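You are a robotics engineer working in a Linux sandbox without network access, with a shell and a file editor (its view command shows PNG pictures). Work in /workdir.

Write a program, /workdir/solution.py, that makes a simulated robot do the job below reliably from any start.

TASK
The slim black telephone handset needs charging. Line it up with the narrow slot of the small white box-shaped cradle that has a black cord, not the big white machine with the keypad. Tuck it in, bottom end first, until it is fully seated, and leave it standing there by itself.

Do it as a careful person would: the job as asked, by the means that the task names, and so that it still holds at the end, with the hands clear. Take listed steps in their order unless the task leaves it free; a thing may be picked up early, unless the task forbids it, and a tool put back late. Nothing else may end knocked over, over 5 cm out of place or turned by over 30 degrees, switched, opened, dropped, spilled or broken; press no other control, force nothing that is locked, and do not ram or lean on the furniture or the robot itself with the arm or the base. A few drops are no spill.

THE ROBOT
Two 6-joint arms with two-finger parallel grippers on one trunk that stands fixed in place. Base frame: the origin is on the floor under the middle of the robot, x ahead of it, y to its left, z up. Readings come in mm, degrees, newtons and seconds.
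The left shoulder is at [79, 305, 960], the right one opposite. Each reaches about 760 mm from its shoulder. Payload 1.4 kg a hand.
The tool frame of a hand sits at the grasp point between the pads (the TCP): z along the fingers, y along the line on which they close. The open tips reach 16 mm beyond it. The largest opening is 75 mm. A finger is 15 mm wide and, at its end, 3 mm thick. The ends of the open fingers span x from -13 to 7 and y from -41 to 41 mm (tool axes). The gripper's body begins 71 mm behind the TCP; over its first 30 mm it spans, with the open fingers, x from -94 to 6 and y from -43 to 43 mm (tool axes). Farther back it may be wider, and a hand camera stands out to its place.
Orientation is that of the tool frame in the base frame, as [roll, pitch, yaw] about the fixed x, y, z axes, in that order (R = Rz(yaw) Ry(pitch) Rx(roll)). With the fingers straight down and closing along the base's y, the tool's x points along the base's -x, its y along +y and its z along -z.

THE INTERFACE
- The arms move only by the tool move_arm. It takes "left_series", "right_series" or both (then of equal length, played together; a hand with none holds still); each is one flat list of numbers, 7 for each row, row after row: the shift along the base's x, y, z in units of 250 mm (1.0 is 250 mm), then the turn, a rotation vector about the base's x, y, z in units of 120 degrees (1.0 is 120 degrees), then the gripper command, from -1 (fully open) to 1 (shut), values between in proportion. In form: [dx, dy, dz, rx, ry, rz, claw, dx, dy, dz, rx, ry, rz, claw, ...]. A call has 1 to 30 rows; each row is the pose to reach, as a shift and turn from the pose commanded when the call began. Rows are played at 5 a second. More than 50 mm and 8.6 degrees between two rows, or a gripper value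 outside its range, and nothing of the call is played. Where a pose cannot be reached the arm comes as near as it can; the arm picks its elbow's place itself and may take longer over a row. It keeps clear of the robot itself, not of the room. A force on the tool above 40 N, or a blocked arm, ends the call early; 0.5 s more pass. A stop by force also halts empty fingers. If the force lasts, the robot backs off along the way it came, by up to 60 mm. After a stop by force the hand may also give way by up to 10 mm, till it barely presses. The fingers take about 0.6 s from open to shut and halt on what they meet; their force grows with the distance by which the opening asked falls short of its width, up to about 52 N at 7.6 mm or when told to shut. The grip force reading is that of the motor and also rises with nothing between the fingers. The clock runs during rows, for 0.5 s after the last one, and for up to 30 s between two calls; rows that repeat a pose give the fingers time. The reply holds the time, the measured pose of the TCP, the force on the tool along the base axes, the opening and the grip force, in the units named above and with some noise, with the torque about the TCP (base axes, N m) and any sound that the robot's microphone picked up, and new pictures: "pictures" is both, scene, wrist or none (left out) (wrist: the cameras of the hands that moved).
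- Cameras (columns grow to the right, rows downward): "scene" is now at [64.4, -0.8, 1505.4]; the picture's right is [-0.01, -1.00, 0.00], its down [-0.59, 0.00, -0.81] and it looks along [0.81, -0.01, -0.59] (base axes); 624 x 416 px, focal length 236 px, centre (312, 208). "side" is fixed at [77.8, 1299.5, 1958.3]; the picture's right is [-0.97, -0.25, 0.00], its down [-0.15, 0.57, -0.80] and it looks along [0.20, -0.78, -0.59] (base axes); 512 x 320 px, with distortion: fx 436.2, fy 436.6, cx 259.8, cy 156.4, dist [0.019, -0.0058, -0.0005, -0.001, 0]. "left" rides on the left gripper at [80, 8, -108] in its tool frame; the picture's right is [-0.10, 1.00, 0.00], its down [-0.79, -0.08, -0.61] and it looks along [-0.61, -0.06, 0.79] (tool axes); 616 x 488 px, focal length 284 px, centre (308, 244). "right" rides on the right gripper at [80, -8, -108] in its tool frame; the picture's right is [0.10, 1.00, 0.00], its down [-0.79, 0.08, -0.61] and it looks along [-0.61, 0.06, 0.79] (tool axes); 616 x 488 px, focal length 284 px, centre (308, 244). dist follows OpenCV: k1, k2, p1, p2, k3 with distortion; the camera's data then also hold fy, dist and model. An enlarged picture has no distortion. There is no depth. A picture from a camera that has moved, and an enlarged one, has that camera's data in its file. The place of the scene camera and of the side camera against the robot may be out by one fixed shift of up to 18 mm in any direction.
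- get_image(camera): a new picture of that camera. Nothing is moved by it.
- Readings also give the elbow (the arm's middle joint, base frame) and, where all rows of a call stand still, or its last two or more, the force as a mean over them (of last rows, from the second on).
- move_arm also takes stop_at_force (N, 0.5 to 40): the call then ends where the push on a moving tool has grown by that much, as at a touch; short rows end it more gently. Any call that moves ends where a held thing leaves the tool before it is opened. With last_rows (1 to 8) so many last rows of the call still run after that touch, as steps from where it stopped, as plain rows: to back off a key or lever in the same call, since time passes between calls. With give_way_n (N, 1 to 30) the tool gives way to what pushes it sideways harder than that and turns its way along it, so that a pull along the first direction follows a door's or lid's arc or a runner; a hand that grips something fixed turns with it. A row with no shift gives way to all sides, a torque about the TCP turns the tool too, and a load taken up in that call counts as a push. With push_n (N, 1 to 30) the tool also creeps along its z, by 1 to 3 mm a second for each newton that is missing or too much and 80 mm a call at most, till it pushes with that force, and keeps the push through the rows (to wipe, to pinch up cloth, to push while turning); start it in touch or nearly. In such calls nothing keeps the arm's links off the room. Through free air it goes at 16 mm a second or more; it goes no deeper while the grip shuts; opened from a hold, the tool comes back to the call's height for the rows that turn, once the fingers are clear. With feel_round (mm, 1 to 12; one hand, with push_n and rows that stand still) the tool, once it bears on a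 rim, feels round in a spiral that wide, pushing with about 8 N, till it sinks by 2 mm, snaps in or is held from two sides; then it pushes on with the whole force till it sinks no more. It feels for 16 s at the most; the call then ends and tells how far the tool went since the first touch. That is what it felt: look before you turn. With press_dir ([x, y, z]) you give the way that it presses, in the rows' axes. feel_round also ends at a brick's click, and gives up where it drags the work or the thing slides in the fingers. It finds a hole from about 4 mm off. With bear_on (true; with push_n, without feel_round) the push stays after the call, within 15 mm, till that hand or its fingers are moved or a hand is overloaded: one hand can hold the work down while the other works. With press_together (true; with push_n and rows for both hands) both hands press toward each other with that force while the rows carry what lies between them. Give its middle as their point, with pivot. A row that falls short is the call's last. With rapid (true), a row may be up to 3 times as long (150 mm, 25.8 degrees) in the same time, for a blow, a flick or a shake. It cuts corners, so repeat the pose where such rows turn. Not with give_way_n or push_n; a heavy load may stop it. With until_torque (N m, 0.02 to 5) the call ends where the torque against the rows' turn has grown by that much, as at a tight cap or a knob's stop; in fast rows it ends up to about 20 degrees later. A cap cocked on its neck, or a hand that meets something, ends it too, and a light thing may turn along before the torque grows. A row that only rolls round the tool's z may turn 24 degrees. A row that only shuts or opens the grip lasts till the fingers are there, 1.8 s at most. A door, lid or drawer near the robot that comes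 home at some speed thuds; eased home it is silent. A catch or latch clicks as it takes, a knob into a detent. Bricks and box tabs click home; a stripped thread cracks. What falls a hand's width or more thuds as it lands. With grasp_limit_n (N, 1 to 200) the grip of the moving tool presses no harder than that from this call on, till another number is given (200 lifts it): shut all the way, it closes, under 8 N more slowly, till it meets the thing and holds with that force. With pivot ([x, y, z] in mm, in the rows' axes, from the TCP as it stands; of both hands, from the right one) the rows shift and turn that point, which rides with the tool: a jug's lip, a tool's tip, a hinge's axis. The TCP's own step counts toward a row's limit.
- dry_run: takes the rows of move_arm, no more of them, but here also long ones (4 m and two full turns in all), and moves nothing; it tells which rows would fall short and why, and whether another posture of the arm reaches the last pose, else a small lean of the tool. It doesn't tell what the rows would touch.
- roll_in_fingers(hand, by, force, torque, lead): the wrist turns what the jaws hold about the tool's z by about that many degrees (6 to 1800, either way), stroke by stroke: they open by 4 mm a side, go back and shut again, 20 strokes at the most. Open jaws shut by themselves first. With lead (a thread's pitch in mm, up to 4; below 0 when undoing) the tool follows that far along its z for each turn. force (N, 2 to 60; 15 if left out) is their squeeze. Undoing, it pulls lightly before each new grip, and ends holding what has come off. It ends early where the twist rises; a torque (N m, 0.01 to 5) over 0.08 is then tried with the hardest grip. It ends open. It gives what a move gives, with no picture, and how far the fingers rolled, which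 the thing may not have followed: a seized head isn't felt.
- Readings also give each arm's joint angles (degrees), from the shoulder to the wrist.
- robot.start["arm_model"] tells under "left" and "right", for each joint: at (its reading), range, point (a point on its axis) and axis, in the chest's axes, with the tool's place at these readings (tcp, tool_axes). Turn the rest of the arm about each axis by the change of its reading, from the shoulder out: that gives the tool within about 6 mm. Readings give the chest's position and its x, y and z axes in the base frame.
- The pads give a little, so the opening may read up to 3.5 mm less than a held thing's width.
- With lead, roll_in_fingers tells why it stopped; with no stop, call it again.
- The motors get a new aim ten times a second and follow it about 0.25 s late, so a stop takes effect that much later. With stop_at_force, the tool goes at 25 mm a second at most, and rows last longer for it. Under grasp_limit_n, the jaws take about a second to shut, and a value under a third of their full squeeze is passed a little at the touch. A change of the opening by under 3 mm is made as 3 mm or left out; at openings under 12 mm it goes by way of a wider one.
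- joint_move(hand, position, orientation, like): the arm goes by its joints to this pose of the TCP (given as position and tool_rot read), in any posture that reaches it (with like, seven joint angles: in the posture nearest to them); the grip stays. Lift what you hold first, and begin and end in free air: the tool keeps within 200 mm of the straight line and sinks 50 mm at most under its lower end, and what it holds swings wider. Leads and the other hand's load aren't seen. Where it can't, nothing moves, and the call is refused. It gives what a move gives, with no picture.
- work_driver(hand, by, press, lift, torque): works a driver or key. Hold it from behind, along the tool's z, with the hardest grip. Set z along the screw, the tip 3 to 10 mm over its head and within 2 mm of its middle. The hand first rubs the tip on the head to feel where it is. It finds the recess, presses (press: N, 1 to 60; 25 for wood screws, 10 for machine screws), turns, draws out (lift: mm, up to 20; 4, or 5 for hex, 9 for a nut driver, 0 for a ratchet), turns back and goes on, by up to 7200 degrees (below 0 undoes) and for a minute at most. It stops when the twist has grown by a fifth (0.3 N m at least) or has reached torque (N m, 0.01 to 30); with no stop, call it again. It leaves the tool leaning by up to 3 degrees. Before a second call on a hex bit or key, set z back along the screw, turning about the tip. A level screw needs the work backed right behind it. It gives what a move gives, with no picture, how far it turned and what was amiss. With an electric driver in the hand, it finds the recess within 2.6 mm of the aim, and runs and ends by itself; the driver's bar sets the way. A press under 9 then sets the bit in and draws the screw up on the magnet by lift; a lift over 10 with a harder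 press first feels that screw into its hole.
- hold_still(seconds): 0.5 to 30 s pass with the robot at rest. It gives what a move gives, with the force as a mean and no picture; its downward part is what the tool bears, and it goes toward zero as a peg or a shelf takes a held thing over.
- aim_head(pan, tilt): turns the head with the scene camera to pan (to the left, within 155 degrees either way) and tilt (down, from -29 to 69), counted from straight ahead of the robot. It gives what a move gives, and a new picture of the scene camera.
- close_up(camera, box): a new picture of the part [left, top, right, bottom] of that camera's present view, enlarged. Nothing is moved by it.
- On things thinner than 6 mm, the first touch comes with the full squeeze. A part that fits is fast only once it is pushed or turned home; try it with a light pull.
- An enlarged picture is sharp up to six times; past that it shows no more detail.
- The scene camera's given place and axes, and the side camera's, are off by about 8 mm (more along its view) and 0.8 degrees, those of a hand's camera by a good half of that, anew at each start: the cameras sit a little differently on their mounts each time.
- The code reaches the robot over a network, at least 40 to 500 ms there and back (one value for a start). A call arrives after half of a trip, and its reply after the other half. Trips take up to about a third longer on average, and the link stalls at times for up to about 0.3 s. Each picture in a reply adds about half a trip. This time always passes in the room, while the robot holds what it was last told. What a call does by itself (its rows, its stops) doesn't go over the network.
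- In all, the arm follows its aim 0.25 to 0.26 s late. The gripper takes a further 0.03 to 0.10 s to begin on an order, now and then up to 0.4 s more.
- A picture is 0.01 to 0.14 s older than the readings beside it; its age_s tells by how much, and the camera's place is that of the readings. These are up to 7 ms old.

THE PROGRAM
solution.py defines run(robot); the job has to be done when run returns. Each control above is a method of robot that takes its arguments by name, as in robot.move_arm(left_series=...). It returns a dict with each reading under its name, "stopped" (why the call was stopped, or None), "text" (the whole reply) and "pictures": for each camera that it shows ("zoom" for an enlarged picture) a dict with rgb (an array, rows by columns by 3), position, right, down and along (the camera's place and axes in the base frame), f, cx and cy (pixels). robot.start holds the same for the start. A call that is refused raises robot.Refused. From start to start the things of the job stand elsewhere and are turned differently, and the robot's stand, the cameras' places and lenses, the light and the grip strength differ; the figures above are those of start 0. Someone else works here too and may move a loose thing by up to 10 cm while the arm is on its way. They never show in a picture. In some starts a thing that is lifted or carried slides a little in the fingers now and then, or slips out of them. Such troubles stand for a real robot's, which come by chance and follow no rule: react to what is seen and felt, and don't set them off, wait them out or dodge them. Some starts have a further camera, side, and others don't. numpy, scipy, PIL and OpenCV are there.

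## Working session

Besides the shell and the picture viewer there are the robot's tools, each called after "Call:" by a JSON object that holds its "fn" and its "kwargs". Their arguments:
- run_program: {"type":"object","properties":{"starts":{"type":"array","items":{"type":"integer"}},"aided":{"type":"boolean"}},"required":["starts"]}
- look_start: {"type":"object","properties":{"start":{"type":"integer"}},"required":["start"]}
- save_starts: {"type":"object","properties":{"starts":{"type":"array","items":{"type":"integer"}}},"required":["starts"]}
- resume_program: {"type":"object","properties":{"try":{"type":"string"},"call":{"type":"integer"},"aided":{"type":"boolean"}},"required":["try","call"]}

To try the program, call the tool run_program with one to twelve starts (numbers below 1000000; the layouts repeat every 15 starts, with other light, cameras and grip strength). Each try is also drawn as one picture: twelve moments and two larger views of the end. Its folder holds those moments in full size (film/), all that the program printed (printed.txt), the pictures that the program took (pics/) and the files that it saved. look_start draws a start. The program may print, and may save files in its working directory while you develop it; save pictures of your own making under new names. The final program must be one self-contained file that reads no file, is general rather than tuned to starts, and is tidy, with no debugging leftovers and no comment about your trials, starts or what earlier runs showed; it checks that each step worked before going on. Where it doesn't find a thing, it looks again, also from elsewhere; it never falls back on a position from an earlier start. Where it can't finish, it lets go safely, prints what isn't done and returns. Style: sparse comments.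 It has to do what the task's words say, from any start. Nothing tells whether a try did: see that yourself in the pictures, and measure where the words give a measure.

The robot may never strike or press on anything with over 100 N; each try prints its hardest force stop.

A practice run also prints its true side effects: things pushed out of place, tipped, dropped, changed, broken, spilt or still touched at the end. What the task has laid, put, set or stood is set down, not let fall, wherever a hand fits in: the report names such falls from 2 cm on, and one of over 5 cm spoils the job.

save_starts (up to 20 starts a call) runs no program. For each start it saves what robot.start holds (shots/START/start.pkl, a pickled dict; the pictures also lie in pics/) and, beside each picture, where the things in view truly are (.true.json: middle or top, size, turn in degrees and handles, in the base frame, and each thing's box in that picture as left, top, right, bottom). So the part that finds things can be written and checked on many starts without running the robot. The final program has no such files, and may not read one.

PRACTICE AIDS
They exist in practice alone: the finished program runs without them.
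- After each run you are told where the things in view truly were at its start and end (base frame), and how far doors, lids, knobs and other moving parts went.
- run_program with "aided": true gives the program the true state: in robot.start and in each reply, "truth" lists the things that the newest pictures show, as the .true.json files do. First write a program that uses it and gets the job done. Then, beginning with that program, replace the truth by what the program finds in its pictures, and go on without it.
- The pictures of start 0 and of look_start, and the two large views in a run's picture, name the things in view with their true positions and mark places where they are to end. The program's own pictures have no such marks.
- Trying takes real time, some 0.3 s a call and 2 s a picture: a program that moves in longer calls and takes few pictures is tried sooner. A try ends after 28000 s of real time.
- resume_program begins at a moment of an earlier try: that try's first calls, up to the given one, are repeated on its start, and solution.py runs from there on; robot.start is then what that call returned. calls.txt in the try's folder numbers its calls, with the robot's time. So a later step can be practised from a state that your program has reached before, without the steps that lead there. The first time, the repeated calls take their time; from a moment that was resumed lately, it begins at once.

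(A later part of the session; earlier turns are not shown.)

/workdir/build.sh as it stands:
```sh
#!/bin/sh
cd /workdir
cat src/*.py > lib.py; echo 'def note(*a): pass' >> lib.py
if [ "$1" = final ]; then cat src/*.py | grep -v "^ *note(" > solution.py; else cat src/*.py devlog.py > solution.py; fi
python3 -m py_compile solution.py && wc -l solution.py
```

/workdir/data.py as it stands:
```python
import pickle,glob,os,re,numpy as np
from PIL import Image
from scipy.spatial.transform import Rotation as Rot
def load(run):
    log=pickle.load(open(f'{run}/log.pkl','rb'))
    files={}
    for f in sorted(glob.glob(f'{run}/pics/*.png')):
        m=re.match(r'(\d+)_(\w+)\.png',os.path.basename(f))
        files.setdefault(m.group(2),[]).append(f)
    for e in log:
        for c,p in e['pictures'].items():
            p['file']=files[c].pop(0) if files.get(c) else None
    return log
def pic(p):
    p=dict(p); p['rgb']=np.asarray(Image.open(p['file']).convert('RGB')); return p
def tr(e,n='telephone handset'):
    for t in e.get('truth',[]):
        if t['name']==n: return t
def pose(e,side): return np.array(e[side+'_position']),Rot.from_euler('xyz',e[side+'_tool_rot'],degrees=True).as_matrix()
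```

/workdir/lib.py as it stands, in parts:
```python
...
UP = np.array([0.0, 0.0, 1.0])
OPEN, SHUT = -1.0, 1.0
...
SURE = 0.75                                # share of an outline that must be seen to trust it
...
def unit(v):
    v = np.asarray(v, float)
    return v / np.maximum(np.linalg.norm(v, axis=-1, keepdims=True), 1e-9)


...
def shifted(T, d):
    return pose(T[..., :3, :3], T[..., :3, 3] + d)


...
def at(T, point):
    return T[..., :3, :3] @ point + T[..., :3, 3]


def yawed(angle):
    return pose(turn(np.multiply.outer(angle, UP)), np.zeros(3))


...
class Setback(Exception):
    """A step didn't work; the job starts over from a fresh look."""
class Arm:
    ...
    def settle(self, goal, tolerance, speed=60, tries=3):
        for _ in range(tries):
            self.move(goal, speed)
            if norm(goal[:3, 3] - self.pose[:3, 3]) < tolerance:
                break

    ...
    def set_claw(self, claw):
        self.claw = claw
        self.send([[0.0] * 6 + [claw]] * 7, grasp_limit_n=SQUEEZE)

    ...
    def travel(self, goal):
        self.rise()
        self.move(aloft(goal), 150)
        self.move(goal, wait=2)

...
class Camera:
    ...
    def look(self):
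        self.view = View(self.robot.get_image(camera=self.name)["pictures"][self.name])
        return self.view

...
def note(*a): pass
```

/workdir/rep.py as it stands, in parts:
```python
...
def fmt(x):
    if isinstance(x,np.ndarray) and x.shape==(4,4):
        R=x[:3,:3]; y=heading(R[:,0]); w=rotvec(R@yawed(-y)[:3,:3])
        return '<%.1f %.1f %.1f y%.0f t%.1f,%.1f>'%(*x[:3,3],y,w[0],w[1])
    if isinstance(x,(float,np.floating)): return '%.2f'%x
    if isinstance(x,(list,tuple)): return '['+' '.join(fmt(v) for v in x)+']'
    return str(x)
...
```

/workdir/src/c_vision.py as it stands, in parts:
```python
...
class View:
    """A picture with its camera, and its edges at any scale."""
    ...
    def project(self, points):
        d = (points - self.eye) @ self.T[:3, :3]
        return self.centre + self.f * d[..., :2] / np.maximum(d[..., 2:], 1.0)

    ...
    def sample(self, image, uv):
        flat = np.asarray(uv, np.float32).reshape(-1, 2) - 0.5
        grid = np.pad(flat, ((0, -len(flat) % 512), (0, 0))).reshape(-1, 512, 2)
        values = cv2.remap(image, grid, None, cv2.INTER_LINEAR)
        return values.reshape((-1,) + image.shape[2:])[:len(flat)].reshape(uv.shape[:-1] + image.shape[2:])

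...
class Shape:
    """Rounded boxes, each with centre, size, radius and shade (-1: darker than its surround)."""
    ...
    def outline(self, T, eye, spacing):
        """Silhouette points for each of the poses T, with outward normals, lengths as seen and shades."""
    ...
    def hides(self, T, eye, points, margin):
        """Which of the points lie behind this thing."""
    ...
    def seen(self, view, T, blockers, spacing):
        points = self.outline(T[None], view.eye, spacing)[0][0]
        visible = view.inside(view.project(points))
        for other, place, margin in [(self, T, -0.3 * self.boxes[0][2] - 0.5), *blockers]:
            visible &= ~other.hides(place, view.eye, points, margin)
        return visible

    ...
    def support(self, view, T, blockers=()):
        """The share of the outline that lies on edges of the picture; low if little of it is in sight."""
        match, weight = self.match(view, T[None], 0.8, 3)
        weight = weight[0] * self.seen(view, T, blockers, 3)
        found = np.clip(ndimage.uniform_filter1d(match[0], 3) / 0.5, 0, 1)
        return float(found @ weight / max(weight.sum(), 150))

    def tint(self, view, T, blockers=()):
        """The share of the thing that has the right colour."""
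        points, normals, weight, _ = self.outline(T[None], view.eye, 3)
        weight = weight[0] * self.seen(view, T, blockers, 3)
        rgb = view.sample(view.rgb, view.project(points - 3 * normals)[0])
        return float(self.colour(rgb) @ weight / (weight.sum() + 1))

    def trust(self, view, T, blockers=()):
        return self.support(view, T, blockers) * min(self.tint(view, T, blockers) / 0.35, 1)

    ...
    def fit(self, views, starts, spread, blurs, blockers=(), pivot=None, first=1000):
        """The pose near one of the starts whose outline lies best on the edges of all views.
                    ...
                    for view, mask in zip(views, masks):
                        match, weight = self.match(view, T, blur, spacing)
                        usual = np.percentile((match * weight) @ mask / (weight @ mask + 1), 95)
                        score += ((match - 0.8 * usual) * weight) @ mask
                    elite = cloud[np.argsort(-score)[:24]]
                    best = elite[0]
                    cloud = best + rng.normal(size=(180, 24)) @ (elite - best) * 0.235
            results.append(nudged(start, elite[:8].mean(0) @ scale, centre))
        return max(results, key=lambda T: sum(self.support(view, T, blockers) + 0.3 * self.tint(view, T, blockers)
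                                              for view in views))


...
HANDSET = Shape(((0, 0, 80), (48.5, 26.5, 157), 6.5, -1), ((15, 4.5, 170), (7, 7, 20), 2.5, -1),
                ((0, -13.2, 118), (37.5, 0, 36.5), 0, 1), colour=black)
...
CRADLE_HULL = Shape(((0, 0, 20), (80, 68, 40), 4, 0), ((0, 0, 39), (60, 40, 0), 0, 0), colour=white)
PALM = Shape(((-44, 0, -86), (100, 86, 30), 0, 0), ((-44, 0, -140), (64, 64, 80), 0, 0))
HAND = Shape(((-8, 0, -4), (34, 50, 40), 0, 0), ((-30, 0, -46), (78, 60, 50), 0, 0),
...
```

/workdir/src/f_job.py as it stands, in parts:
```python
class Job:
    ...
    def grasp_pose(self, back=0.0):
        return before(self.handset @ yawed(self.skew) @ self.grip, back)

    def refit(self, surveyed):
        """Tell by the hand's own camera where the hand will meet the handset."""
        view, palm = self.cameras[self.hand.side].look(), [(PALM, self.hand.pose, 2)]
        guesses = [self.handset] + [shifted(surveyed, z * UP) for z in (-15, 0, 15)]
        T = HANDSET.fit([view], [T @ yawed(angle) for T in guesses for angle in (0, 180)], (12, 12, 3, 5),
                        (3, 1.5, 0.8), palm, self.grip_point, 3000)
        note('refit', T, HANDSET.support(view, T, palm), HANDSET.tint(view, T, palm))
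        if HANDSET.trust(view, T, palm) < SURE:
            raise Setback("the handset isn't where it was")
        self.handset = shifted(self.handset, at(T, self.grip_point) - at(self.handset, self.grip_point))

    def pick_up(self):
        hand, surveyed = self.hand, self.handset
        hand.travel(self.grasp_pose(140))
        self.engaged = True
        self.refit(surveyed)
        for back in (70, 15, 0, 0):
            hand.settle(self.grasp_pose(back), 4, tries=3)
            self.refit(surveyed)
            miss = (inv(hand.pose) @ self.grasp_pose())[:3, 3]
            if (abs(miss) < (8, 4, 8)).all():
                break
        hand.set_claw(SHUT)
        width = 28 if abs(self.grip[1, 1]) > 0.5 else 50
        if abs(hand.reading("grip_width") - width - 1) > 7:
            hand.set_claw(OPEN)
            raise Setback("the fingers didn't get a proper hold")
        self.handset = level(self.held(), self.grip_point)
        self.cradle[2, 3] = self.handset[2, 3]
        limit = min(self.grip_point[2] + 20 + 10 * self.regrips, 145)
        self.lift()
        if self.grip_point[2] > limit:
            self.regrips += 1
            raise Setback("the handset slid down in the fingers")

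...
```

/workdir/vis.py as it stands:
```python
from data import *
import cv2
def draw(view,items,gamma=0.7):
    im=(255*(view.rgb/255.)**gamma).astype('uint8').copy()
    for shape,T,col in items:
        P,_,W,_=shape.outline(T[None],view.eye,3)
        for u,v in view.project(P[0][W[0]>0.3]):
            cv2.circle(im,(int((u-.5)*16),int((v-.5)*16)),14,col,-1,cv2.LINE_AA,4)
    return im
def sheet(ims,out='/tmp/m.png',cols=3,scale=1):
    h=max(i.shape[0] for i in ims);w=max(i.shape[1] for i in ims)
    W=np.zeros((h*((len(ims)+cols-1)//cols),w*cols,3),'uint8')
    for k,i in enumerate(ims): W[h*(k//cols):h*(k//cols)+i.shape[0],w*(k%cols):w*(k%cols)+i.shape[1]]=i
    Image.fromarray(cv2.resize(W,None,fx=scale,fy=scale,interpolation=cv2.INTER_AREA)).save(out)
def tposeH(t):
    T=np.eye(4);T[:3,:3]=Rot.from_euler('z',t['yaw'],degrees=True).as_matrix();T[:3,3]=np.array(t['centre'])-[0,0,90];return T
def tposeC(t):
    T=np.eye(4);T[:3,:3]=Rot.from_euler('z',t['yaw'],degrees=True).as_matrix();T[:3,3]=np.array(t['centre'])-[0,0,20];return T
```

View /tmp/m.png

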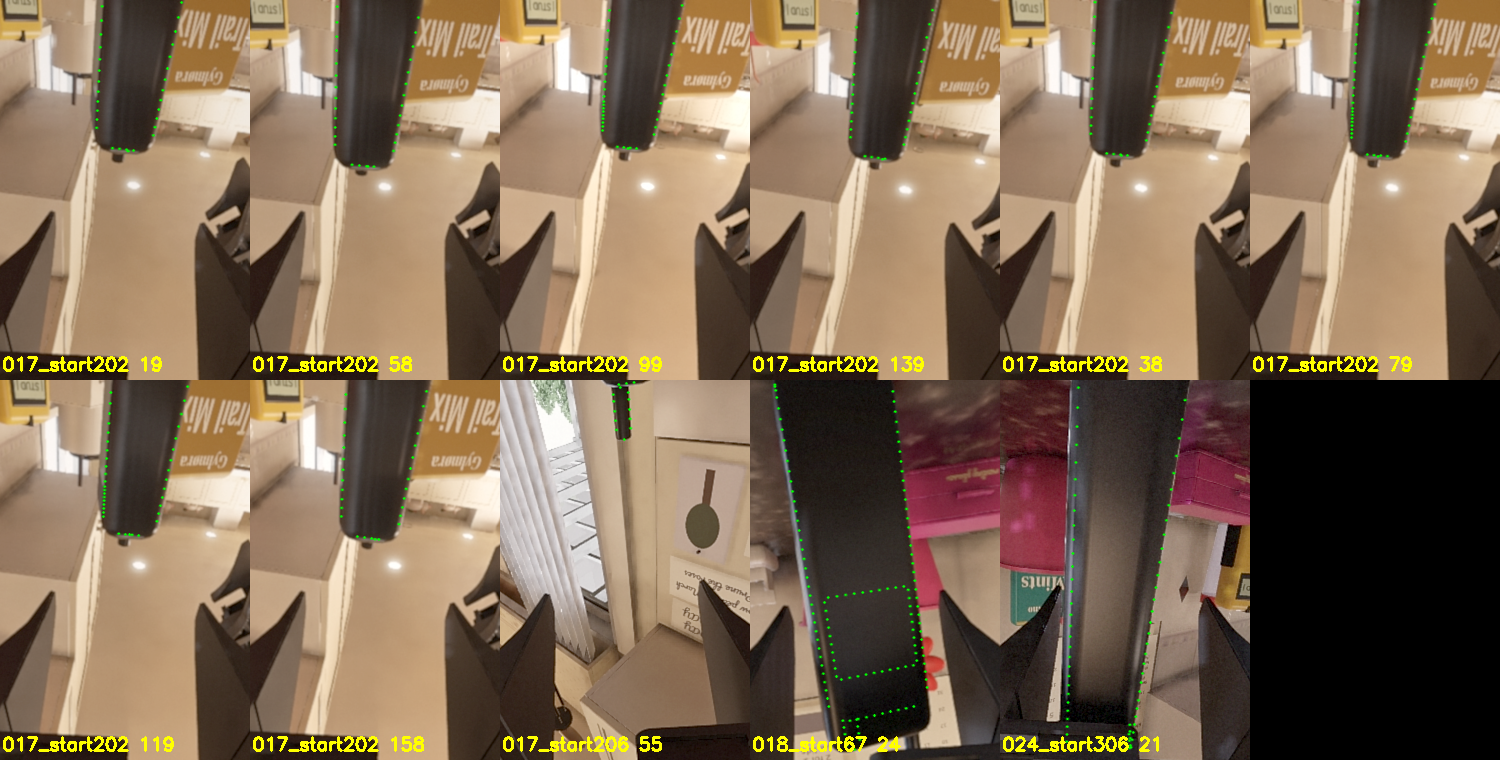

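```bash
cd /workdir && cp -r src old/src_v4 && python3 - <<'E'
import re
def sub(f,a,b):
    s=open(f).read(); assert s.count(a)==1,(f,a); open(f,'w').write(s.replace(a,b))
f='src/c_vision.py'
sub(f,'''    def tint(self, view, T, blockers=()):
        """The share of the thing that has the right colour."""
        points, normals, weight, _ = self.outline(T[None], view.eye, 3)
        weight = weight[0] * self.seen(view, T, blockers, 3)
        rgb = view.sample(view.rgb, view.project(points - 3 * normals)[0])
        return float(self.colour(rgb) @ weight / (weight.sum() + 1))
''','''    def colours(self, view, T, blockers, inset):
        """The colours that far inside the outline, and the share of the outline that each stands for."""
        points, normals, weight, _ = self.outline(T[None], view.eye, 3)
        weight = weight[0] * self.seen(view, T, blockers, 3)
        return view.sample(view.rgb, view.project(points - inset * normals)[0]), weight / (weight.sum() + 1)

    def tint(self, view, T, blockers=()):
        """The share of the thing that has the right colour."""
        rgb, share = self.colours(view, T, blockers, 3)
        return float(self.colour(rgb) @ share)

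    def merit(self, view, T, blockers):
        """Ranks rival poses; the contrast tells a silhouette from the edge of a highlight."""
        (inner, share), (outer, _) = (self.colours(view, T, blockers, inset) for inset in (0.8, -0.8))
        contrast = np.minimum(abs(np.log((outer + 10) / (inner + 10))).max(1), 1) @ share
        return self.support(view, T, blockers) + 0.3 * self.tint(view, T, blockers) + 1.5 * contrast
''')
sub(f,'''        return max(results, key=lambda T: sum(self.support(view, T, blockers) + 0.3 * self.tint(view, T, blockers)
                                              for view in views))
''','''        return max(results, key=lambda T: sum(self.merit(view, T, blockers) for view in views))
''')
sub(f,"PALM = Shape(((-44, 0, -86), (100, 86, 30), 0, 0),","PALM = Shape(((-44, 0, -79), (100, 86, 44), 0, 0),")
f='src/f_job.py'
s=open(f).read()
a=s.index('    def refit('); b=s.index('        hand.set_claw(SHUT)')
s=s[:a]+'''    def refit(self, enough):
        """Tell by the hand's own camera where the hand will meet the handset."""
        view, palm = self.cameras[self.hand.side].look(), [(PALM, self.hand.pose, 2)]
        aim = at(self.handset, self.grip_point)
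        shifts = np.r_[np.outer((-40, -20, 0, 20), unit(aim - view.eye)), np.outer((-15, 25), UP)]
        starts = [T @ yawed(angle) for T in shifted(self.handset, shifts) for angle in (0, 180)]
        T = HANDSET.fit([view], starts, (12, 12, 3, 5), (3, 1.5, 0.8), palm, self.grip_point, 3000)
        note('refit', T, HANDSET.support(view, T, palm), HANDSET.tint(view, T, palm))
        if HANDSET.trust(view, T, palm) < enough:
            raise Setback("the handset isn't where it was")
        shift = at(T, self.grip_point) - aim
        # The foot runs into its own reflection, so only the top tells the height.
        if PALM.hides(self.hand.pose, view.eye, at(self.handset, 180 * UP), 2):
            shift[2] = 0
        self.handset = shifted(self.handset, shift)
        note('aim', self.handset)

    def pick_up(self):
        hand = self.hand
        hand.travel(self.grasp_pose(140))
        self.engaged = True
        self.refit(SURE)
        for back in (80, 45, 15, 0, 0):
            hand.settle(self.grasp_pose(back), 4)
            self.refit(0.6)
            miss = (inv(hand.pose) @ self.grasp_pose())[:3, 3]
            if (abs(miss) < (8, 4, 8)).all():
                break
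'''+s[b:]
open(f,'w').write(s)
E
./build.sh
cat > t56.py <<'E'
import sys
from rep import *
D=pickle.load(open('/tmp/refits.pkl','rb'))
part=int(sys.argv[1]); g=np.array([0,0,100.])
for run,side,seq,sv in [d for d in D if int(d[0][5:8])>=18][part::2]:
    f=unit(seq[-1][2][:3,2]*[1,1,0]); B=np.c_[f,np.cross(UP,f),UP]
    if abs(sv[:3,0]@f)<.7: continue
    L=load(run); H=sv; S=[]
    for i,T0,tool in seq:
        v=View(pic(L[i]['pictures'][side])); bl=[(PALM,tool,2)]
        aim=at(H,g); shifts = np.r_[np.outer((-40, -20, 0, 20), unit(aim - v.eye)), np.outer((-15, 25), UP)]
        T=HANDSET.fit([v],[T @ yawed(angle) for T in shifted(H, shifts) for angle in (0, 180)],(12,12,3,5),(3,1.5,.8),bl,g,3000)
        ch=at(T,g)-aim; hid=PALM.hides(tool,v.eye,at(H,180*UP),2)
        if hid: ch[2]=0
        H=shifted(H,ch); S.append((H[:3,3],hid,HANDSET.trust(v,T,bl)))
    P=np.array([s[0] for s in S]); E=(P-P[-1])@B
    print(run[5:].ljust(13),'%3d'%seq[0][0],' |'.join('%4.0f%4.0f%4.0f%s'%(*e,' h'[int(s[1])]) for e,s in zip(E[:-1],S)),' min %.2f'%min(s[2] for s in S),flush=True)
E
export OMP_NUM_THREADS=1 OPENBLAS_NUM_THREADS=1; time (python3 t56.py 0 > /tmp/a0 & python3 t56.py 1 > /tmp/a1; wait); sort /tmp/a0 /tmp/a1
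```

```text
1108 solution.py
018_start103   17    1   9  -1  |   0   6   0  |   2   2   0h  min 0.95
018_start103   52    8   9  -4  |   9   4   0   min 0.93
018_start202   17  -32  -6 -11  |   4  -0   5  |   2   1   3   min 0.91
018_start203   17   21  -1   0  |   3  -1   0  |   1   0   0h  min 0.88
018_start35    18    0   5  -0  |   6   5   0  |   5  -0   0h  min 0.98
018_start45    18   11   5   2  |   6   5   0  |   1   4   0h |   1   2   0h  min 0.95
018_start51    19    8  -2   3  |   3   1   0  |  -2   1   0h |  -1   2   0h  min 0.99
018_start52    18   12   2   3  |   1   2  -3  |  -8   0 -11   min 0.88
018_start52    44   -3   2  -8  |   2   3  -5  |  -2   4  -9   min 0.81
018_start56    56   11  -9   8  |   2  -5   6  |   2  -3   6   min 0.98
018_start67    59    1  -3   2  |   3   0   0  |   4  -1   0h  min 0.90
018_start71    17   -2  -3  -1  |   3  -2   0  |   1  -0   0h  min 0.96
018_start71    60   -3  -8  -4  |   2  -5   0  |   2   1   0h  min 0.98
019_start108   19   -1  -8   2  |  -3  -4   0  |  -0  -2   0h  min 0.93
019_start202   17    2  -7  -3  |   4  -3  -1  |   3  -1   0   min 0.94
019_start206   59    3  -2  -6  |   5  -1   0  |   2  -1   0h |   3  -1   0h  min 0.93
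019_start45    18   13   0  -2  |   5   1   0  |   0  -1   0h  min 0.96
019_start45    50   11   4  -1  |   8   1   0  |  -0  -0   0h |   1   1   0h  min 0.94
019_start45    85   15   6  -1  |   5   4   0  |   0   1   0h |   1   1   0h  min 0.94
019_start45   119   12   3  -1  |   8   1   0  |  -0  -1   0h  min 0.95
019_start45   150   11   3  -0  |   6   4   0  |   1  -0   0h  min 0.96
019_start52    17    4  -5   2  |   2  -2   0  |  -0  -0   0h  min 0.94
019_start56    17    2  -2  -2  |   1  -2   0  |   2  -0   0h  min 0.97
019_start56    62    7  -3  -5  |   7  -2   0  |   1  -2   0h |   0  -2   0h  min 0.91
019_start67    19    0  -4  -4  |   1  -2  -2  | -10  -1 -14  | -10  -1 -15   min 0.89
019_start71    17    0  -1  -1  |   1  -2   0  |   0  -0   0h  min 0.97
019_start71    60    4  -3  -3  |   2  -0   0   min 0.95
020_start100   18   27  -2  -2  |   8  -1   0  |   0  -0   0h  min 0.92
020_start103   17    1   7  -0  |   4   5   0  |   2   1   0h  min 0.96
020_start104   19   11   4  -5  |  -1   3   0  |   0   1   0h  min 0.95
020_start109   19    8  -7   2  |   6  -3   0  |   5  -1   0h  min 0.89
020_start111   17    9  -4   6  |   3  -1   0  |  -0   1   0h  min 0.91
020_start45    18   10   3   2  |   7   3   0  |  -0   0   0h |   0   0   0h  min 0.95
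021_start100   28   -3  -9   2  |  -4  -3   0  |  -2   0   0h  min 0.92
021_start102   27  -18  -2  -6  |  35  10   0  |  -4   1   0h  min 0.61
021_start107   64   12  -1   6  |   5  -1   0  |   2  -0   0h  min 0.92
023_start302   17   20   2   5  |   6  -0   0  |   2   1   0h  min 0.91
023_start311   57   20   0  -5  |  10   1   0  |   8  -0   0h  min 0.86
024_start103   17   -1   7  -4  |   8   3   0  |   2  -1   0h  min 0.96
024_start103   55    2   9  -1  |   7   6   0  |   0   3   0h |  -1   0   0h  min 0.93
024_start302   17   29   3   7  |   5   1   0  |   5   1   0h  min 0.92
024_start302   53   17   0   5  |   5  -0   0  |   5   0   0h  min 0.90
024_start306   17    9  -0   7  |   5   5   0  |  20   8   0h |   9   8   0h  min 0.81
024_start306   45  -10  -8   1  |   4  -1   0  |  -4   0   0h |  -1  -3   0h  min 0.84
024_start306   86   -9  -5   3  |   2  -1   0  |  -0   0   0h |  -0  -3   0h  min 0.80
024_start311   59   -5  -6  -4  |   4  -4   0  |   4  -2   0h |   4  -3   0h  min 0.97
024_start51    17    5  -6   2  |  15  -1   0  |   0  -1   0h  min 0.99
024_start56    57    4   4   3  |   1   4   0  |  -1   0   0h  min 0.95
024_start56    94    2   5   1  |   5   7   0  |   5   2   0h  min 0.94
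024_start67    17   -3  -3  -7  |  16   1   2  |   7  -0   0  |   5   1   0h  min 0.88
024_start71    17   -0  -1  -1  |  -1   1   0  |   2  -0   0h  min 0.95
024_start71    60   -4  -0  -5  |  -2   1   0  |  -3   3   0h  min 0.96
real	4m38.560s
user	8m40.182s
sys	0m4.628s
```

```bash
cd /workdir && cat > t57.py <<'E'
import sys
from rep import *
D=pickle.load(open('/tmp/refits.pkl','rb')); g=np.array([0,0,100.]); ims=[]
for run,side,seq,sv in D:
    if run!='runs/021_start102': continue
    L=load(run); f=unit(seq[-1][2][:3,2]*[1,1,0]); B=np.c_[f,np.cross(UP,f),UP]
    print(fmt(sv),[tr(e) for e in L[:27] if tr(e)][-1])
    i,T0,tool=seq[1]; v=View(pic(L[i]['pictures'][side])); bl=[(PALM,tool,2)]
    H=shifted(sv,at(T0,g)-at(sv,g)); aim=at(H,g); print(fmt(T0))
    for d in (-40,-20,0,20,40):
      for a in (0,180):
        T=HANDSET.fit([v],[shifted(H,d*unit(aim-v.eye))@yawed(a)],(12,12,3,5),(3,1.5,.8),bl,g,3000)
        print(d,a,(at(T,g)-aim)@B,fmt(T),'%.2f %.2f %.2f'%(HANDSET.support(v,T,bl),HANDSET.tint(v,T,bl),HANDSET.merit(v,T,bl)))
        if a==0:
            im=v.rgb.astype('uint8').copy()
            Q,_,W,_=HANDSET.outline(T[None],v.eye,4)
            for u,w in v.project(Q[0][HANDSET.seen(v,T,(),4)&(W[0]>.3)]): cv2.circle(im,(int((u-.5)*16),int((w-.5)*16)),8,(0,255,0),-1,cv2.LINE_AA,4)
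            ims.append(im[:320,230:390].copy())
sheet(ims,cols=5,scale=1.8)
E
python3 t57.py
```

```text
<430.6 -87.4 918.3 y46 t0.0,0.0> {'name': 'telephone handset', 'centre': [437.0, -73.0, 1005.0], 'size': [50.0, 28.0, 180.0], 'yaw': 78.0, 'tilt': 0, 'foot_top_z': [915.0, 1095.0]}
<453.7 -49.2 928.2 y55 t1.1,-3.3>
-40 0 [-38.6  -8.  -16.6] <430.0 -86.9 911.5 y60 t-1.5,-2.0> 0.93 0.73 2.19
-40 180 [ -2.   -4.  -22.4] <454.2 -52.1 905.7 y-136 t1.9,-2.8> 0.80 0.96 1.66
-20 0 [-4.9 -0.6 -2. ] <450.1 -54.1 926.1 y55 t0.5,-3.0> 0.91 0.87 2.08
-20 180 [ -0.7  -3.7 -21.9] <455.6 -52.0 906.3 y-136 t1.3,-3.2> 0.74 0.90 1.65
0 0 [0.1 0.  0.1] <454.0 -49.0 928.3 y55 t1.1,-3.4> 0.91 0.87 2.05
0 180 [27.5  3.4 -5.5] <465.6 -35.7 922.7 y-130 t-3.7,-0.5> 0.81 0.59 1.73
20 0 [35.   2.8 -3. ] <472.1 -29.5 925.1 y44 t-3.0,-1.0> 0.80 0.70 1.71
20 180 [31.9  2.9  4.9] <470.0 -31.7 933.1 y-135 t-3.1,-1.0> 0.76 0.61 1.69
40 0 [42.9  3.6 -0.5] <476.6 -23.5 927.7 y43 t-3.2,-0.7> 0.81 0.71 1.72
40 180 [37.6  3.5  7.2] <473.3 -27.2 935.4 y-136 t-3.1,-0.9> 0.78 0.61 1.72
```

View /tmp/m.png

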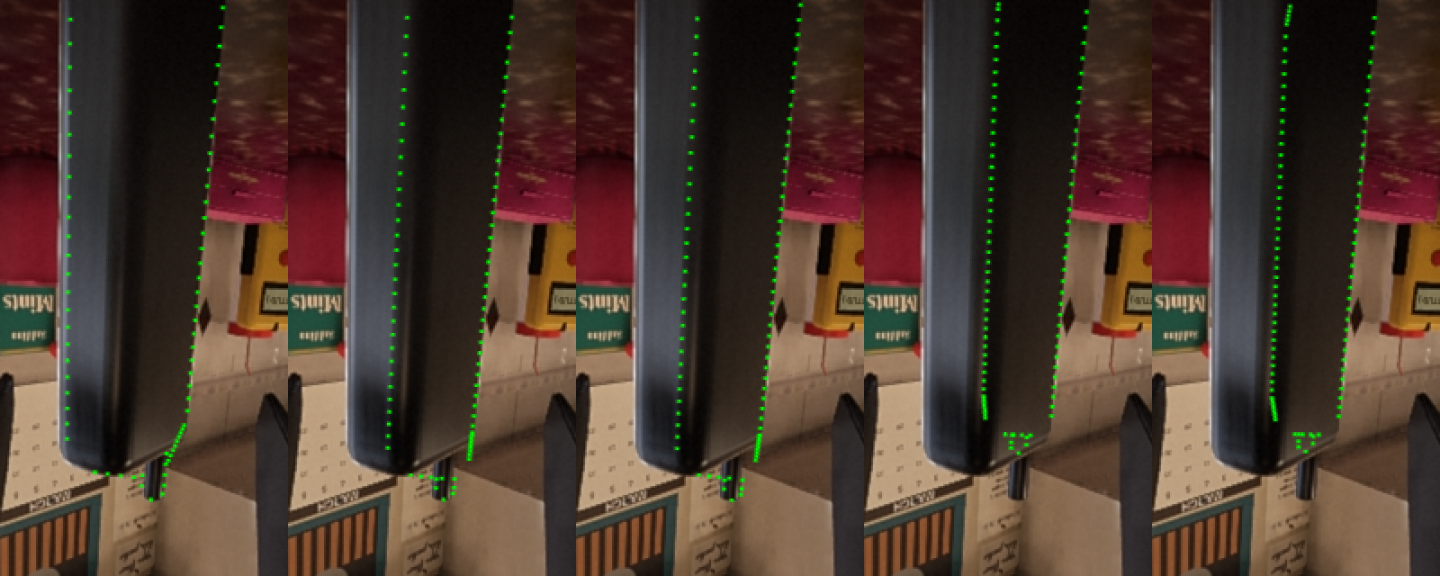

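```bash
cd /workdir && cat inject.py; python3 rep.py runs/021_start102 n 0 36
```

```text
_CASE=[0]
_survey,_search=Job.survey,Job.search
def _case(job):
    return job.__dict__.setdefault('case', _CASE[0])
def survey(self):
    _survey(self)
    k=_case(self); n=self.__dict__['n']=self.__dict__.get('n',0)+1
    if n==1:
        if k==0: self.handset=shifted(self.handset,(-10,-65,0))
        if k==1: self.handset=shifted(self.handset,(22,18,0))
        if k==2: self.cradle=shifted(self.cradle,(-50,85,0))
        if k==3: self.cradle=shifted(self.cradle,(-30,-40,0))@yawed(25)
def search(self,camera):
    h,c=_search(self,camera); k=_case(self)
    if k==4 and camera is self.head: h=None
    return h,c
Job.survey,Job.search=survey,search
_run2=run
def _twice(robot):
    _run0(robot)
    if _CASE[0]==5:
        robot.start=dict(robot.start,**{k:v for k,v in robot.hold_still(seconds=0.5).items()})
        _run0(robot)
_run0=_run; _run=_twice
def run(robot):
    import numpy as np
    c=[t for t in robot.start['truth'] if t['name']=='telephone handset'][0]
    _CASE[0]=CASES[int(round(c['centre'][0])),int(round(c['centre'][1]))]
    print('case',_CASE[0]); _run2(robot)
9 locate scene True <441.4 -85.9 907.6 y75 t-0.9,0.4> 0.93 0.98 
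10 locate scene False <555.2 -124.5 909.1 y-1 t-0.6,-0.4> 0.93 1.00 
16 locate right True <472.9 -46.0 889.9 y117 t-3.4,1.8> 0.78 0.94 
17 locate right True <442.4 -64.5 901.3 y48 t-3.6,1.4> 0.82 0.99 
18 locate right True <455.8 -177.3 904.1 y-179 t7.0,-8.0> 0.81 0.67 
19 locate right False <561.4 -103.4 914.2 y2 t-0.8,-1.3> 0.93 0.95 
24 survey <430.6 -87.4 918.3 y46 t0.0,0.0> <555.2 -124.5 915.0 y-1 t0.0,0.0>  TRUE H[437.0, -73.0, 1005.0] y78.0 C[550.0, -110.0, 935.0] y0.0
24 plan 1 <555.2 -124.5 927.0 y-1 t0.0,0.0> 90.00 [ 0.7  0.7 -0.3] 0 0.00 0.50 0.00 13.95 
27 refit <455.5 -51.8 924.6 y52 t0.1,-3.0> 0.99 0.93  TRUE H[437.0, -73.0, 1005.0] y78.0
29 refit <453.7 -49.2 928.2 y55 t1.1,-3.3> 0.91 0.87  TRUE H[437.0, -73.0, 1005.0] y78.0
31 refit <454.8 -53.2 926.6 y42 t2.1,-4.3> 0.87 0.90  TRUE H[437.0, -73.0, 1005.0] y78.0
33 refit <455.6 -51.8 923.1 y43 t2.6,-4.5> 0.86 0.91  TRUE H[437.0, -73.0, 1005.0] y78.0
end clock 154.2
```

Call:
{"fn": "run_program", "kwargs": {"starts": [306,302,202,67,100,45], "aided": true}}

```text
start 306: the program ran to its end; ended at 131 s after 67 calls; force stops 0; side effects: none; picture: runs/025_start306/film.png
truly, at the start (base frame, mm): telephone handset middle [547.0, -15.0, 1005.0], turned 40.0 degrees; phone cradle slot top [550.0, -160.0, 926.0], turned 90.0 degrees; phone cradle middle [550.0, -160.0, 935.0], turned 0.0 degrees; tissue box middle [480.0, 450.0, 1005.0], turned -88.0 degrees; phone cradle cord middle [655.0, -234.0, 839.0]; phone cradle plug middle [650.0, -212.0, 800.0], turned 0.0 degrees; amber tumbler middle [385.0, 230.0, 965.0], turned -2.0 degrees; trail mix pouch middle [480.0, 260.0, 1000.0], turned -35.0 degrees; cork coaster middle [385.0, 730.0, 919.0], turned 9.0 degrees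; candy dish cover middle [390.0, 50.0, 945.0], turned -2.0 degrees; dog treat bag middle [630.0, -340.0, 615.0], turned -20.0 degrees; recipe box lid middle [509.0, 690.0, 984.0], turned to -0.0 degrees (shut 0.0, open 105.0); recipe box middle [510.0, 690.0, 943.0], turned -90.0 degrees
truly, at the end (base frame, mm): telephone handset middle [554.0, -160.0, 1017.0], turned 0.0 degrees; phone cradle slot top [550.0, -160.0, 926.0], turned 90.0 degrees; trail mix pouch middle [480.0, 260.0, 1000.0], turned -35.0 degrees; tissue box middle [480.0, 450.0, 1005.0], turned -88.0 degrees; amber tumbler middle [385.0, 230.0, 965.0], turned -2.0 degrees; phone cradle middle [550.0, -160.0, 935.0], turned 0.0 degrees; stud finder middle [690.0, 420.0, 1000.0], turned -60.0 degrees; recipe box lid middle [509.0, 690.0, 984.0], turned to -0.0 degrees (shut 0.0, open 105.0); candy dish cover middle [390.0, 50.0, 945.0], turned -2.0 degrees; glasses case lid middle [650.0, 220.0, 952.0], turned to -0.0 degrees (shut 0.0, open 105.0); recipe box middle [510.0, 690.0, 943.0], turned -90.0 degrees; card index box lid middle [660.0, 650.0, 1062.0], turned to -0.0 degrees (shut 0.0, open 105.0); glasses case middle [650.0, 220.0, 926.0], turned -80.0 degrees; cork coaster middle [385.0, 730.0, 919.0], turned 9.0 degrees
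truly, parts that move: recipe box lid turns from 0 (shut) to 105 (open) degrees: -0 at the start, -0 to -0 on the way, -0 at the end; card index box lid turns from 0 (shut) to 105 (open) degrees: -0 at the start, -0 to -0 on the way, -0 at the end; glasses case lid turns from 0 (shut) to 105 (open) degrees: -0 at the start, -0 to -0 on the way, -0 at the end; blind vane turns from -15 (shut) to 60 (open) degrees: 0 at the start, 0 to 0 on the way, 0 at the end
The handset stands in its cradle.

start 302: the program ran to its end; ended at 136 s after 68 calls; force stops 0; side effects: none; picture: runs/025_start302/film.png
truly, at the start (base frame, mm): telephone handset middle [621.0, 118.0, 1005.0], turned -22.0 degrees; phone cradle slot top [550.0, -60.0, 926.0], turned 90.0 degrees; amber tumbler middle [385.0, 330.0, 965.0], turned -2.0 degrees; trail mix pouch middle [480.0, 360.0, 1000.0], turned -35.0 degrees; tissue box middle [480.0, 550.0, 1005.0], turned -88.0 degrees; phone cradle middle [550.0, -60.0, 935.0], turned 0.0 degrees; phone cradle cord middle [655.0, -134.0, 839.0]; phone cradle plug middle [650.0, -112.0, 800.0], turned 0.0 degrees; candy dish cover middle [390.0, 150.0, 945.0], turned -2.0 degrees; dog treat bag middle [630.0, -240.0, 615.0], turned -20.0 degrees; cork coaster middle [385.0, 830.0, 919.0], turned 9.0 degrees; recipe box lid middle [509.0, 790.0, 984.0], turned to -0.0 degrees (shut 0.0, open 105.0); glasses case lid middle [650.0, 320.0, 952.0], turned to -0.0 degrees (shut 0.0, open 105.0); recipe box middle [510.0, 790.0, 943.0], turned -90.0 degrees; glasses case middle [650.0, 320.0, 926.0], turned -80.0 degrees
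truly, at the end (base frame, mm): telephone handset middle [551.0, -62.0, 1017.0], turned 0.0 degrees; phone cradle slot top [550.0, -60.0, 926.0], turned 90.0 degrees; trail mix pouch middle [480.0, 360.0, 1000.0], turned -35.0 degrees; amber tumbler middle [385.0, 330.0, 965.0], turned -2.0 degrees; tissue box middle [480.0, 550.0, 1005.0], turned -88.0 degrees; candy dish cover middle [390.0, 150.0, 945.0], turned -2.0 degrees; glasses case lid middle [650.0, 320.0, 952.0], turned to -0.0 degrees (shut 0.0, open 105.0); glasses case middle [650.0, 320.0, 926.0], turned -80.0 degrees; stud finder middle [690.0, 520.0, 1000.0], turned -60.0 degrees
truly, parts that move: recipe box lid turns from 0 (shut) to 105 (open) degrees: -0 at the start, -0 to -0 on the way, -0 at the end; glasses case lid turns from 0 (shut) to 105 (open) degrees: -0 at the start, -0 to -0 on the way, -0 at the end; blind vane turns from -15 (shut) to 60 (open) degrees: 0 at the start, 0 to 0 on the way, 0 at the end; blind vane turns from -15 (shut) to 60 (open) degrees: 0 at the start, 0 to 0 on the way, 0 at the end; blind vane turns from -15 (shut) to 60 (open) degrees: 0 at the start, 0 to 0 on the way, 0 at the end; blind vane turns from -15 (shut) to 60 (open) degrees: 0 at the start, 0 to 0 on the way, 0 at the end
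The handset stands in its cradle.

start 202: the program ran to its end; ended at 163 s after 71 calls; force stops 0; side effects: none; picture: runs/025_start202/film.png
truly, at the start (base frame, mm): telephone handset middle [534.0, 158.0, 1005.0], turned 81.0 degrees; phone cradle slot top [550.0, -110.0, 926.0], turned 90.0 degrees; amber tumbler middle [385.0, 280.0, 965.0], turned -2.0 degrees; phone cradle middle [550.0, -110.0, 935.0], turned 0.0 degrees; tissue box middle [480.0, 500.0, 1005.0], turned -88.0 degrees; trail mix pouch middle [480.0, 310.0, 1000.0], turned -35.0 degrees; phone cradle cord middle [655.0, -184.0, 839.0]; phone cradle plug middle [650.0, -162.0, 800.0], turned 0.0 degrees; dog treat bag middle [630.0, -290.0, 615.0], turned -20.0 degrees; cork coaster middle [385.0, 780.0, 919.0], turned 9.0 degrees; recipe box lid middle [509.0, 740.0, 984.0], turned to -0.0 degrees (shut 0.0, open 105.0); candy dish cover middle [390.0, 100.0, 945.0], turned -2.0 degrees; recipe box middle [510.0, 740.0, 943.0], turned -90.0 degrees
truly, at the end (base frame, mm): telephone handset middle [554.0, -111.0, 1017.0], turned 1.0 degrees; phone cradle slot top [550.0, -110.0, 926.0], turned 90.0 degrees; trail mix pouch middle [480.0, 310.0, 1000.0], turned -35.0 degrees; amber tumbler middle [385.0, 280.0, 965.0], turned -2.0 degrees; tissue box middle [480.0, 500.0, 1005.0], turned -88.0 degrees; candy dish cover middle [390.0, 100.0, 945.0], turned -2.0 degrees; glasses case lid middle [650.0, 270.0, 952.0], turned to -0.0 degrees (shut 0.0, open 105.0); stud finder middle [690.0, 470.0, 1000.0], turned -60.0 degrees; glasses case middle [650.0, 270.0, 926.0], turned -80.0 degrees; phone cradle middle [550.0, -110.0, 935.0], turned 0.0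 degrees
truly, parts that move: recipe box lid turns from 0 (shut) to 105 (open) degrees: -0 at the start, -0 to -0 on the way, -0 at the end; card index box lid turns from 0 (shut) to 105 (open) degrees: -0 at the start, -0 to -0 on the way, -0 at the end; glasses case lid turns from 0 (shut) to 105 (open) degrees: -0 at the start, -0 to -0 on the way, -0 at the end; blind vane turns from -15 (shut) to 60 (open) degrees: 0 at the start, 0 to 0 on the way, 0 at the end
The handset stands in its cradle.

start 67: the program ran to its end; ended at 143 s after 72 calls; force stops 0; side effects: none; picture: runs/025_start67/film.png
truly, at the start (base frame, mm): telephone handset middle [534.0, 158.0, 1005.0], turned 81.0 degrees; phone cradle slot top [550.0, -110.0, 926.0], turned 90.0 degrees; amber tumbler middle [385.0, 280.0, 965.0], turned -2.0 degrees; phone cradle middle [550.0, -110.0, 935.0], turned 0.0 degrees; tissue box middle [480.0, 500.0, 1005.0], turned -88.0 degrees; trail mix pouch middle [480.0, 310.0, 1000.0], turned -35.0 degrees; phone cradle cord middle [655.0, -184.0, 839.0]; phone cradle plug middle [650.0, -162.0, 800.0], turned 0.0 degrees; dog treat bag middle [630.0, -290.0, 615.0], turned -20.0 degrees; cork coaster middle [385.0, 780.0, 919.0], turned 9.0 degrees; recipe box lid middle [509.0, 740.0, 984.0], turned to -0.0 degrees (shut 0.0, open 105.0); candy dish cover middle [390.0, 100.0, 945.0], turned -2.0 degrees; recipe box middle [510.0, 740.0, 943.0], turned -90.0 degrees
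truly, at the end (base frame, mm): telephone handset middle [553.0, -110.0, 1017.0], turned 2.0 degrees; phone cradle slot top [550.0, -110.0, 926.0], turned 90.0 degrees; trail mix pouch middle [480.0, 310.0, 1000.0], turned -35.0 degrees; amber tumbler middle [385.0, 280.0, 965.0], turned -2.0 degrees; tissue box middle [480.0, 500.0, 1005.0], turned -88.0 degrees; candy dish cover middle [390.0, 100.0, 945.0], turned -2.0 degrees; glasses case lid middle [650.0, 270.0, 952.0], turned to -0.0 degrees (shut 0.0, open 105.0); stud finder middle [690.0, 470.0, 1000.0], turned -60.0 degrees; phone cradle middle [550.0, -110.0, 935.0], turned 0.0 degrees; glasses case middle [650.0, 270.0, 926.0], turned -80.0 degrees
truly, parts that move: recipe box lid turns from 0 (shut) to 105 (open) degrees: -0 at the start, -0 to -0 on the way, -0 at the end; card index box lid turns from 0 (shut) to 105 (open) degrees: -0 at the start, -0 to -0 on the way, -0 at the end; glasses case lid turns from 0 (shut) to 105 (open) degrees: -0 at the start, -0 to -0 on the way, -0 at the end
The handset stands in its cradle.

start 100: the program ran to its end; ended at 135 s after 77 calls; force stops 0; side effects: none; picture: runs/025_start100/film.png
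truly, at the start (base frame, mm): telephone handset middle [621.0, 70.0, 1005.0], turned 52.0 degrees; phone cradle slot top [600.0, -210.0, 926.0], turned 90.0 degrees; amber tumbler middle [435.0, 180.0, 965.0], turned -2.0 degrees; tissue box middle [530.0, 400.0, 1005.0], turned -88.0 degrees; trail mix pouch middle [530.0, 210.0, 1000.0], turned -35.0 degrees; phone cradle middle [600.0, -210.0, 935.0], turned 0.0 degrees; candy dish cover middle [440.0, 0.0, 945.0], turned -2.0 degrees; phone cradle cord middle [705.0, -284.0, 839.0]; end cupboard left door middle [409.0, 340.0, 493.0], turned to 0.0 degrees (shut 0.0, open 100.0); glasses case middle [700.0, 170.0, 926.0], turned -80.0 degrees; glasses case lid middle [700.0, 170.0, 952.0], turned to -0.0 degrees (shut 0.0, open 105.0); recipe box middle [560.0, 640.0, 943.0], turned -90.0 degrees; recipe box lid middle [559.0, 640.0, 984.0], turned to -0.0 degrees (shut 0.0, open 105.0)
truly, at the end (base frame, mm): telephone handset middle [604.0, -212.0, 1017.0], turned 1.0 degrees; phone cradle slot top [600.0, -210.0, 926.0], turned 90.0 degrees; tissue box middle [530.0, 400.0, 1005.0], turned -88.0 degrees; trail mix pouch middle [530.0, 210.0, 1000.0], turned -35.0 degrees; amber tumbler middle [435.0, 180.0, 965.0], turned -2.0 degrees; recipe box lid middle [559.0, 640.0, 984.0], turned to -0.0 degrees (shut 0.0, open 105.0); phone cradle middle [600.0, -210.0, 935.0], turned 0.0 degrees; cork coaster middle [435.0, 680.0, 919.0], turned 9.0 degrees; recipe box middle [560.0, 640.0, 943.0], turned -90.0 degrees; stud finder middle [740.0, 370.0, 1000.0], turned -60.0 degrees
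truly, parts that move: end cupboard left door turns from 0 (shut) to 100 (open) degrees: 0 at the start, 0 to 0 on the way, 0 at the end; glasses case lid turns from 0 (shut) to 105 (open) degrees: -0 at the start, -0 to -0 on the way, -0 at the end; recipe box lid turns from 0 (shut) to 105 (open) degrees: -0 at the start, -0 to -0 on the way, -0 at the end; card index box lid turns from 0 (shut) to 105 (open) degrees: -0 at the start, -0 to -0 on the way, -0 at the end
The handset stands in its cradle.

start 45: the program ran to its end; ended at 441 s after 265 calls; force stops 0; side effects: none; picture: runs/025_start45/film.png
truly, at the start (base frame, mm): telephone handset middle [527.0, -73.0, 1005.0], turned -137.0 degrees; phone cradle slot top [600.0, -160.0, 926.0], turned 90.0 degrees; amber tumbler middle [435.0, 230.0, 965.0], turned -2.0 degrees; phone cradle middle [600.0, -160.0, 935.0], turned 0.0 degrees; tissue box middle [530.0, 450.0, 1005.0], turned -88.0 degrees; trail mix pouch middle [530.0, 260.0, 1000.0], turned -35.0 degrees; phone cradle cord middle [705.0, -234.0, 839.0]; phone cradle plug middle [700.0, -212.0, 800.0], turned 0.0 degrees; candy dish cover middle [440.0, 50.0, 945.0], turned -2.0 degrees; dog treat bag middle [680.0, -340.0, 615.0], turned -20.0 degrees; end cupboard left door middle [409.0, 390.0, 493.0], turned to 0.0 degrees (shut 0.0, open 100.0); recipe box middle [560.0, 690.0, 943.0], turned -90.0 degrees; recipe box lid middle [559.0, 690.0, 984.0], turned to -0.0 degrees (shut 0.0, open 105.0); glasses case middle [700.0, 220.0, 926.0], turned -80.0 degrees; glasses case lid middle [700.0, 220.0, 952.0], turned to -0.0 degrees (shut 0.0, open 105.0)
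truly, at the end (base frame, mm): telephone handset middle [604.0, -157.0, 1017.0], turned 179.0 degrees; phone cradle slot top [600.0, -160.0, 926.0], turned 90.0 degrees; trail mix pouch middle [530.0, 260.0, 1000.0], turned -35.0 degrees; amber tumbler middle [435.0, 230.0, 965.0], turned -2.0 degrees; tissue box middle [530.0, 450.0, 1005.0], turned -88.0 degrees; phone cradle middle [600.0, -160.0, 935.0], turned 0.0 degrees; candy dish cover middle [440.0, 50.0, 945.0], turned -2.0 degrees; recipe box lid middle [559.0, 690.0, 984.0], turned to -0.0 degrees (shut 0.0, open 105.0); stud finder middle [740.0, 420.0, 1000.0], turned -60.0 degrees
truly, parts that move: end cupboard left door turns from 0 (shut) to 100 (open) degrees: 0 at the start, 0 to 0 on the way, 0 at the end; recipe box lid turns from 0 (shut) to 105 (open) degrees: -0 at the start, -0 to -0 on the way, -0 at the end; glasses case lid turns from 0 (shut) to 105 (open) degrees: -0 at the start, -0 to -0 on the way, -0 at the end; blind vane turns from -15 (shut) to 60 (open) degrees: 0 at the start, 0 to 0 on the way, 0 at the end
Setback: the handset slid down in the fingers.
Setback: the handset slid down in the fingers.
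Setback: the handset slid down in the fingers.
Setback: the handset slid down in the fingers.
The handset stands in its cradle.
```

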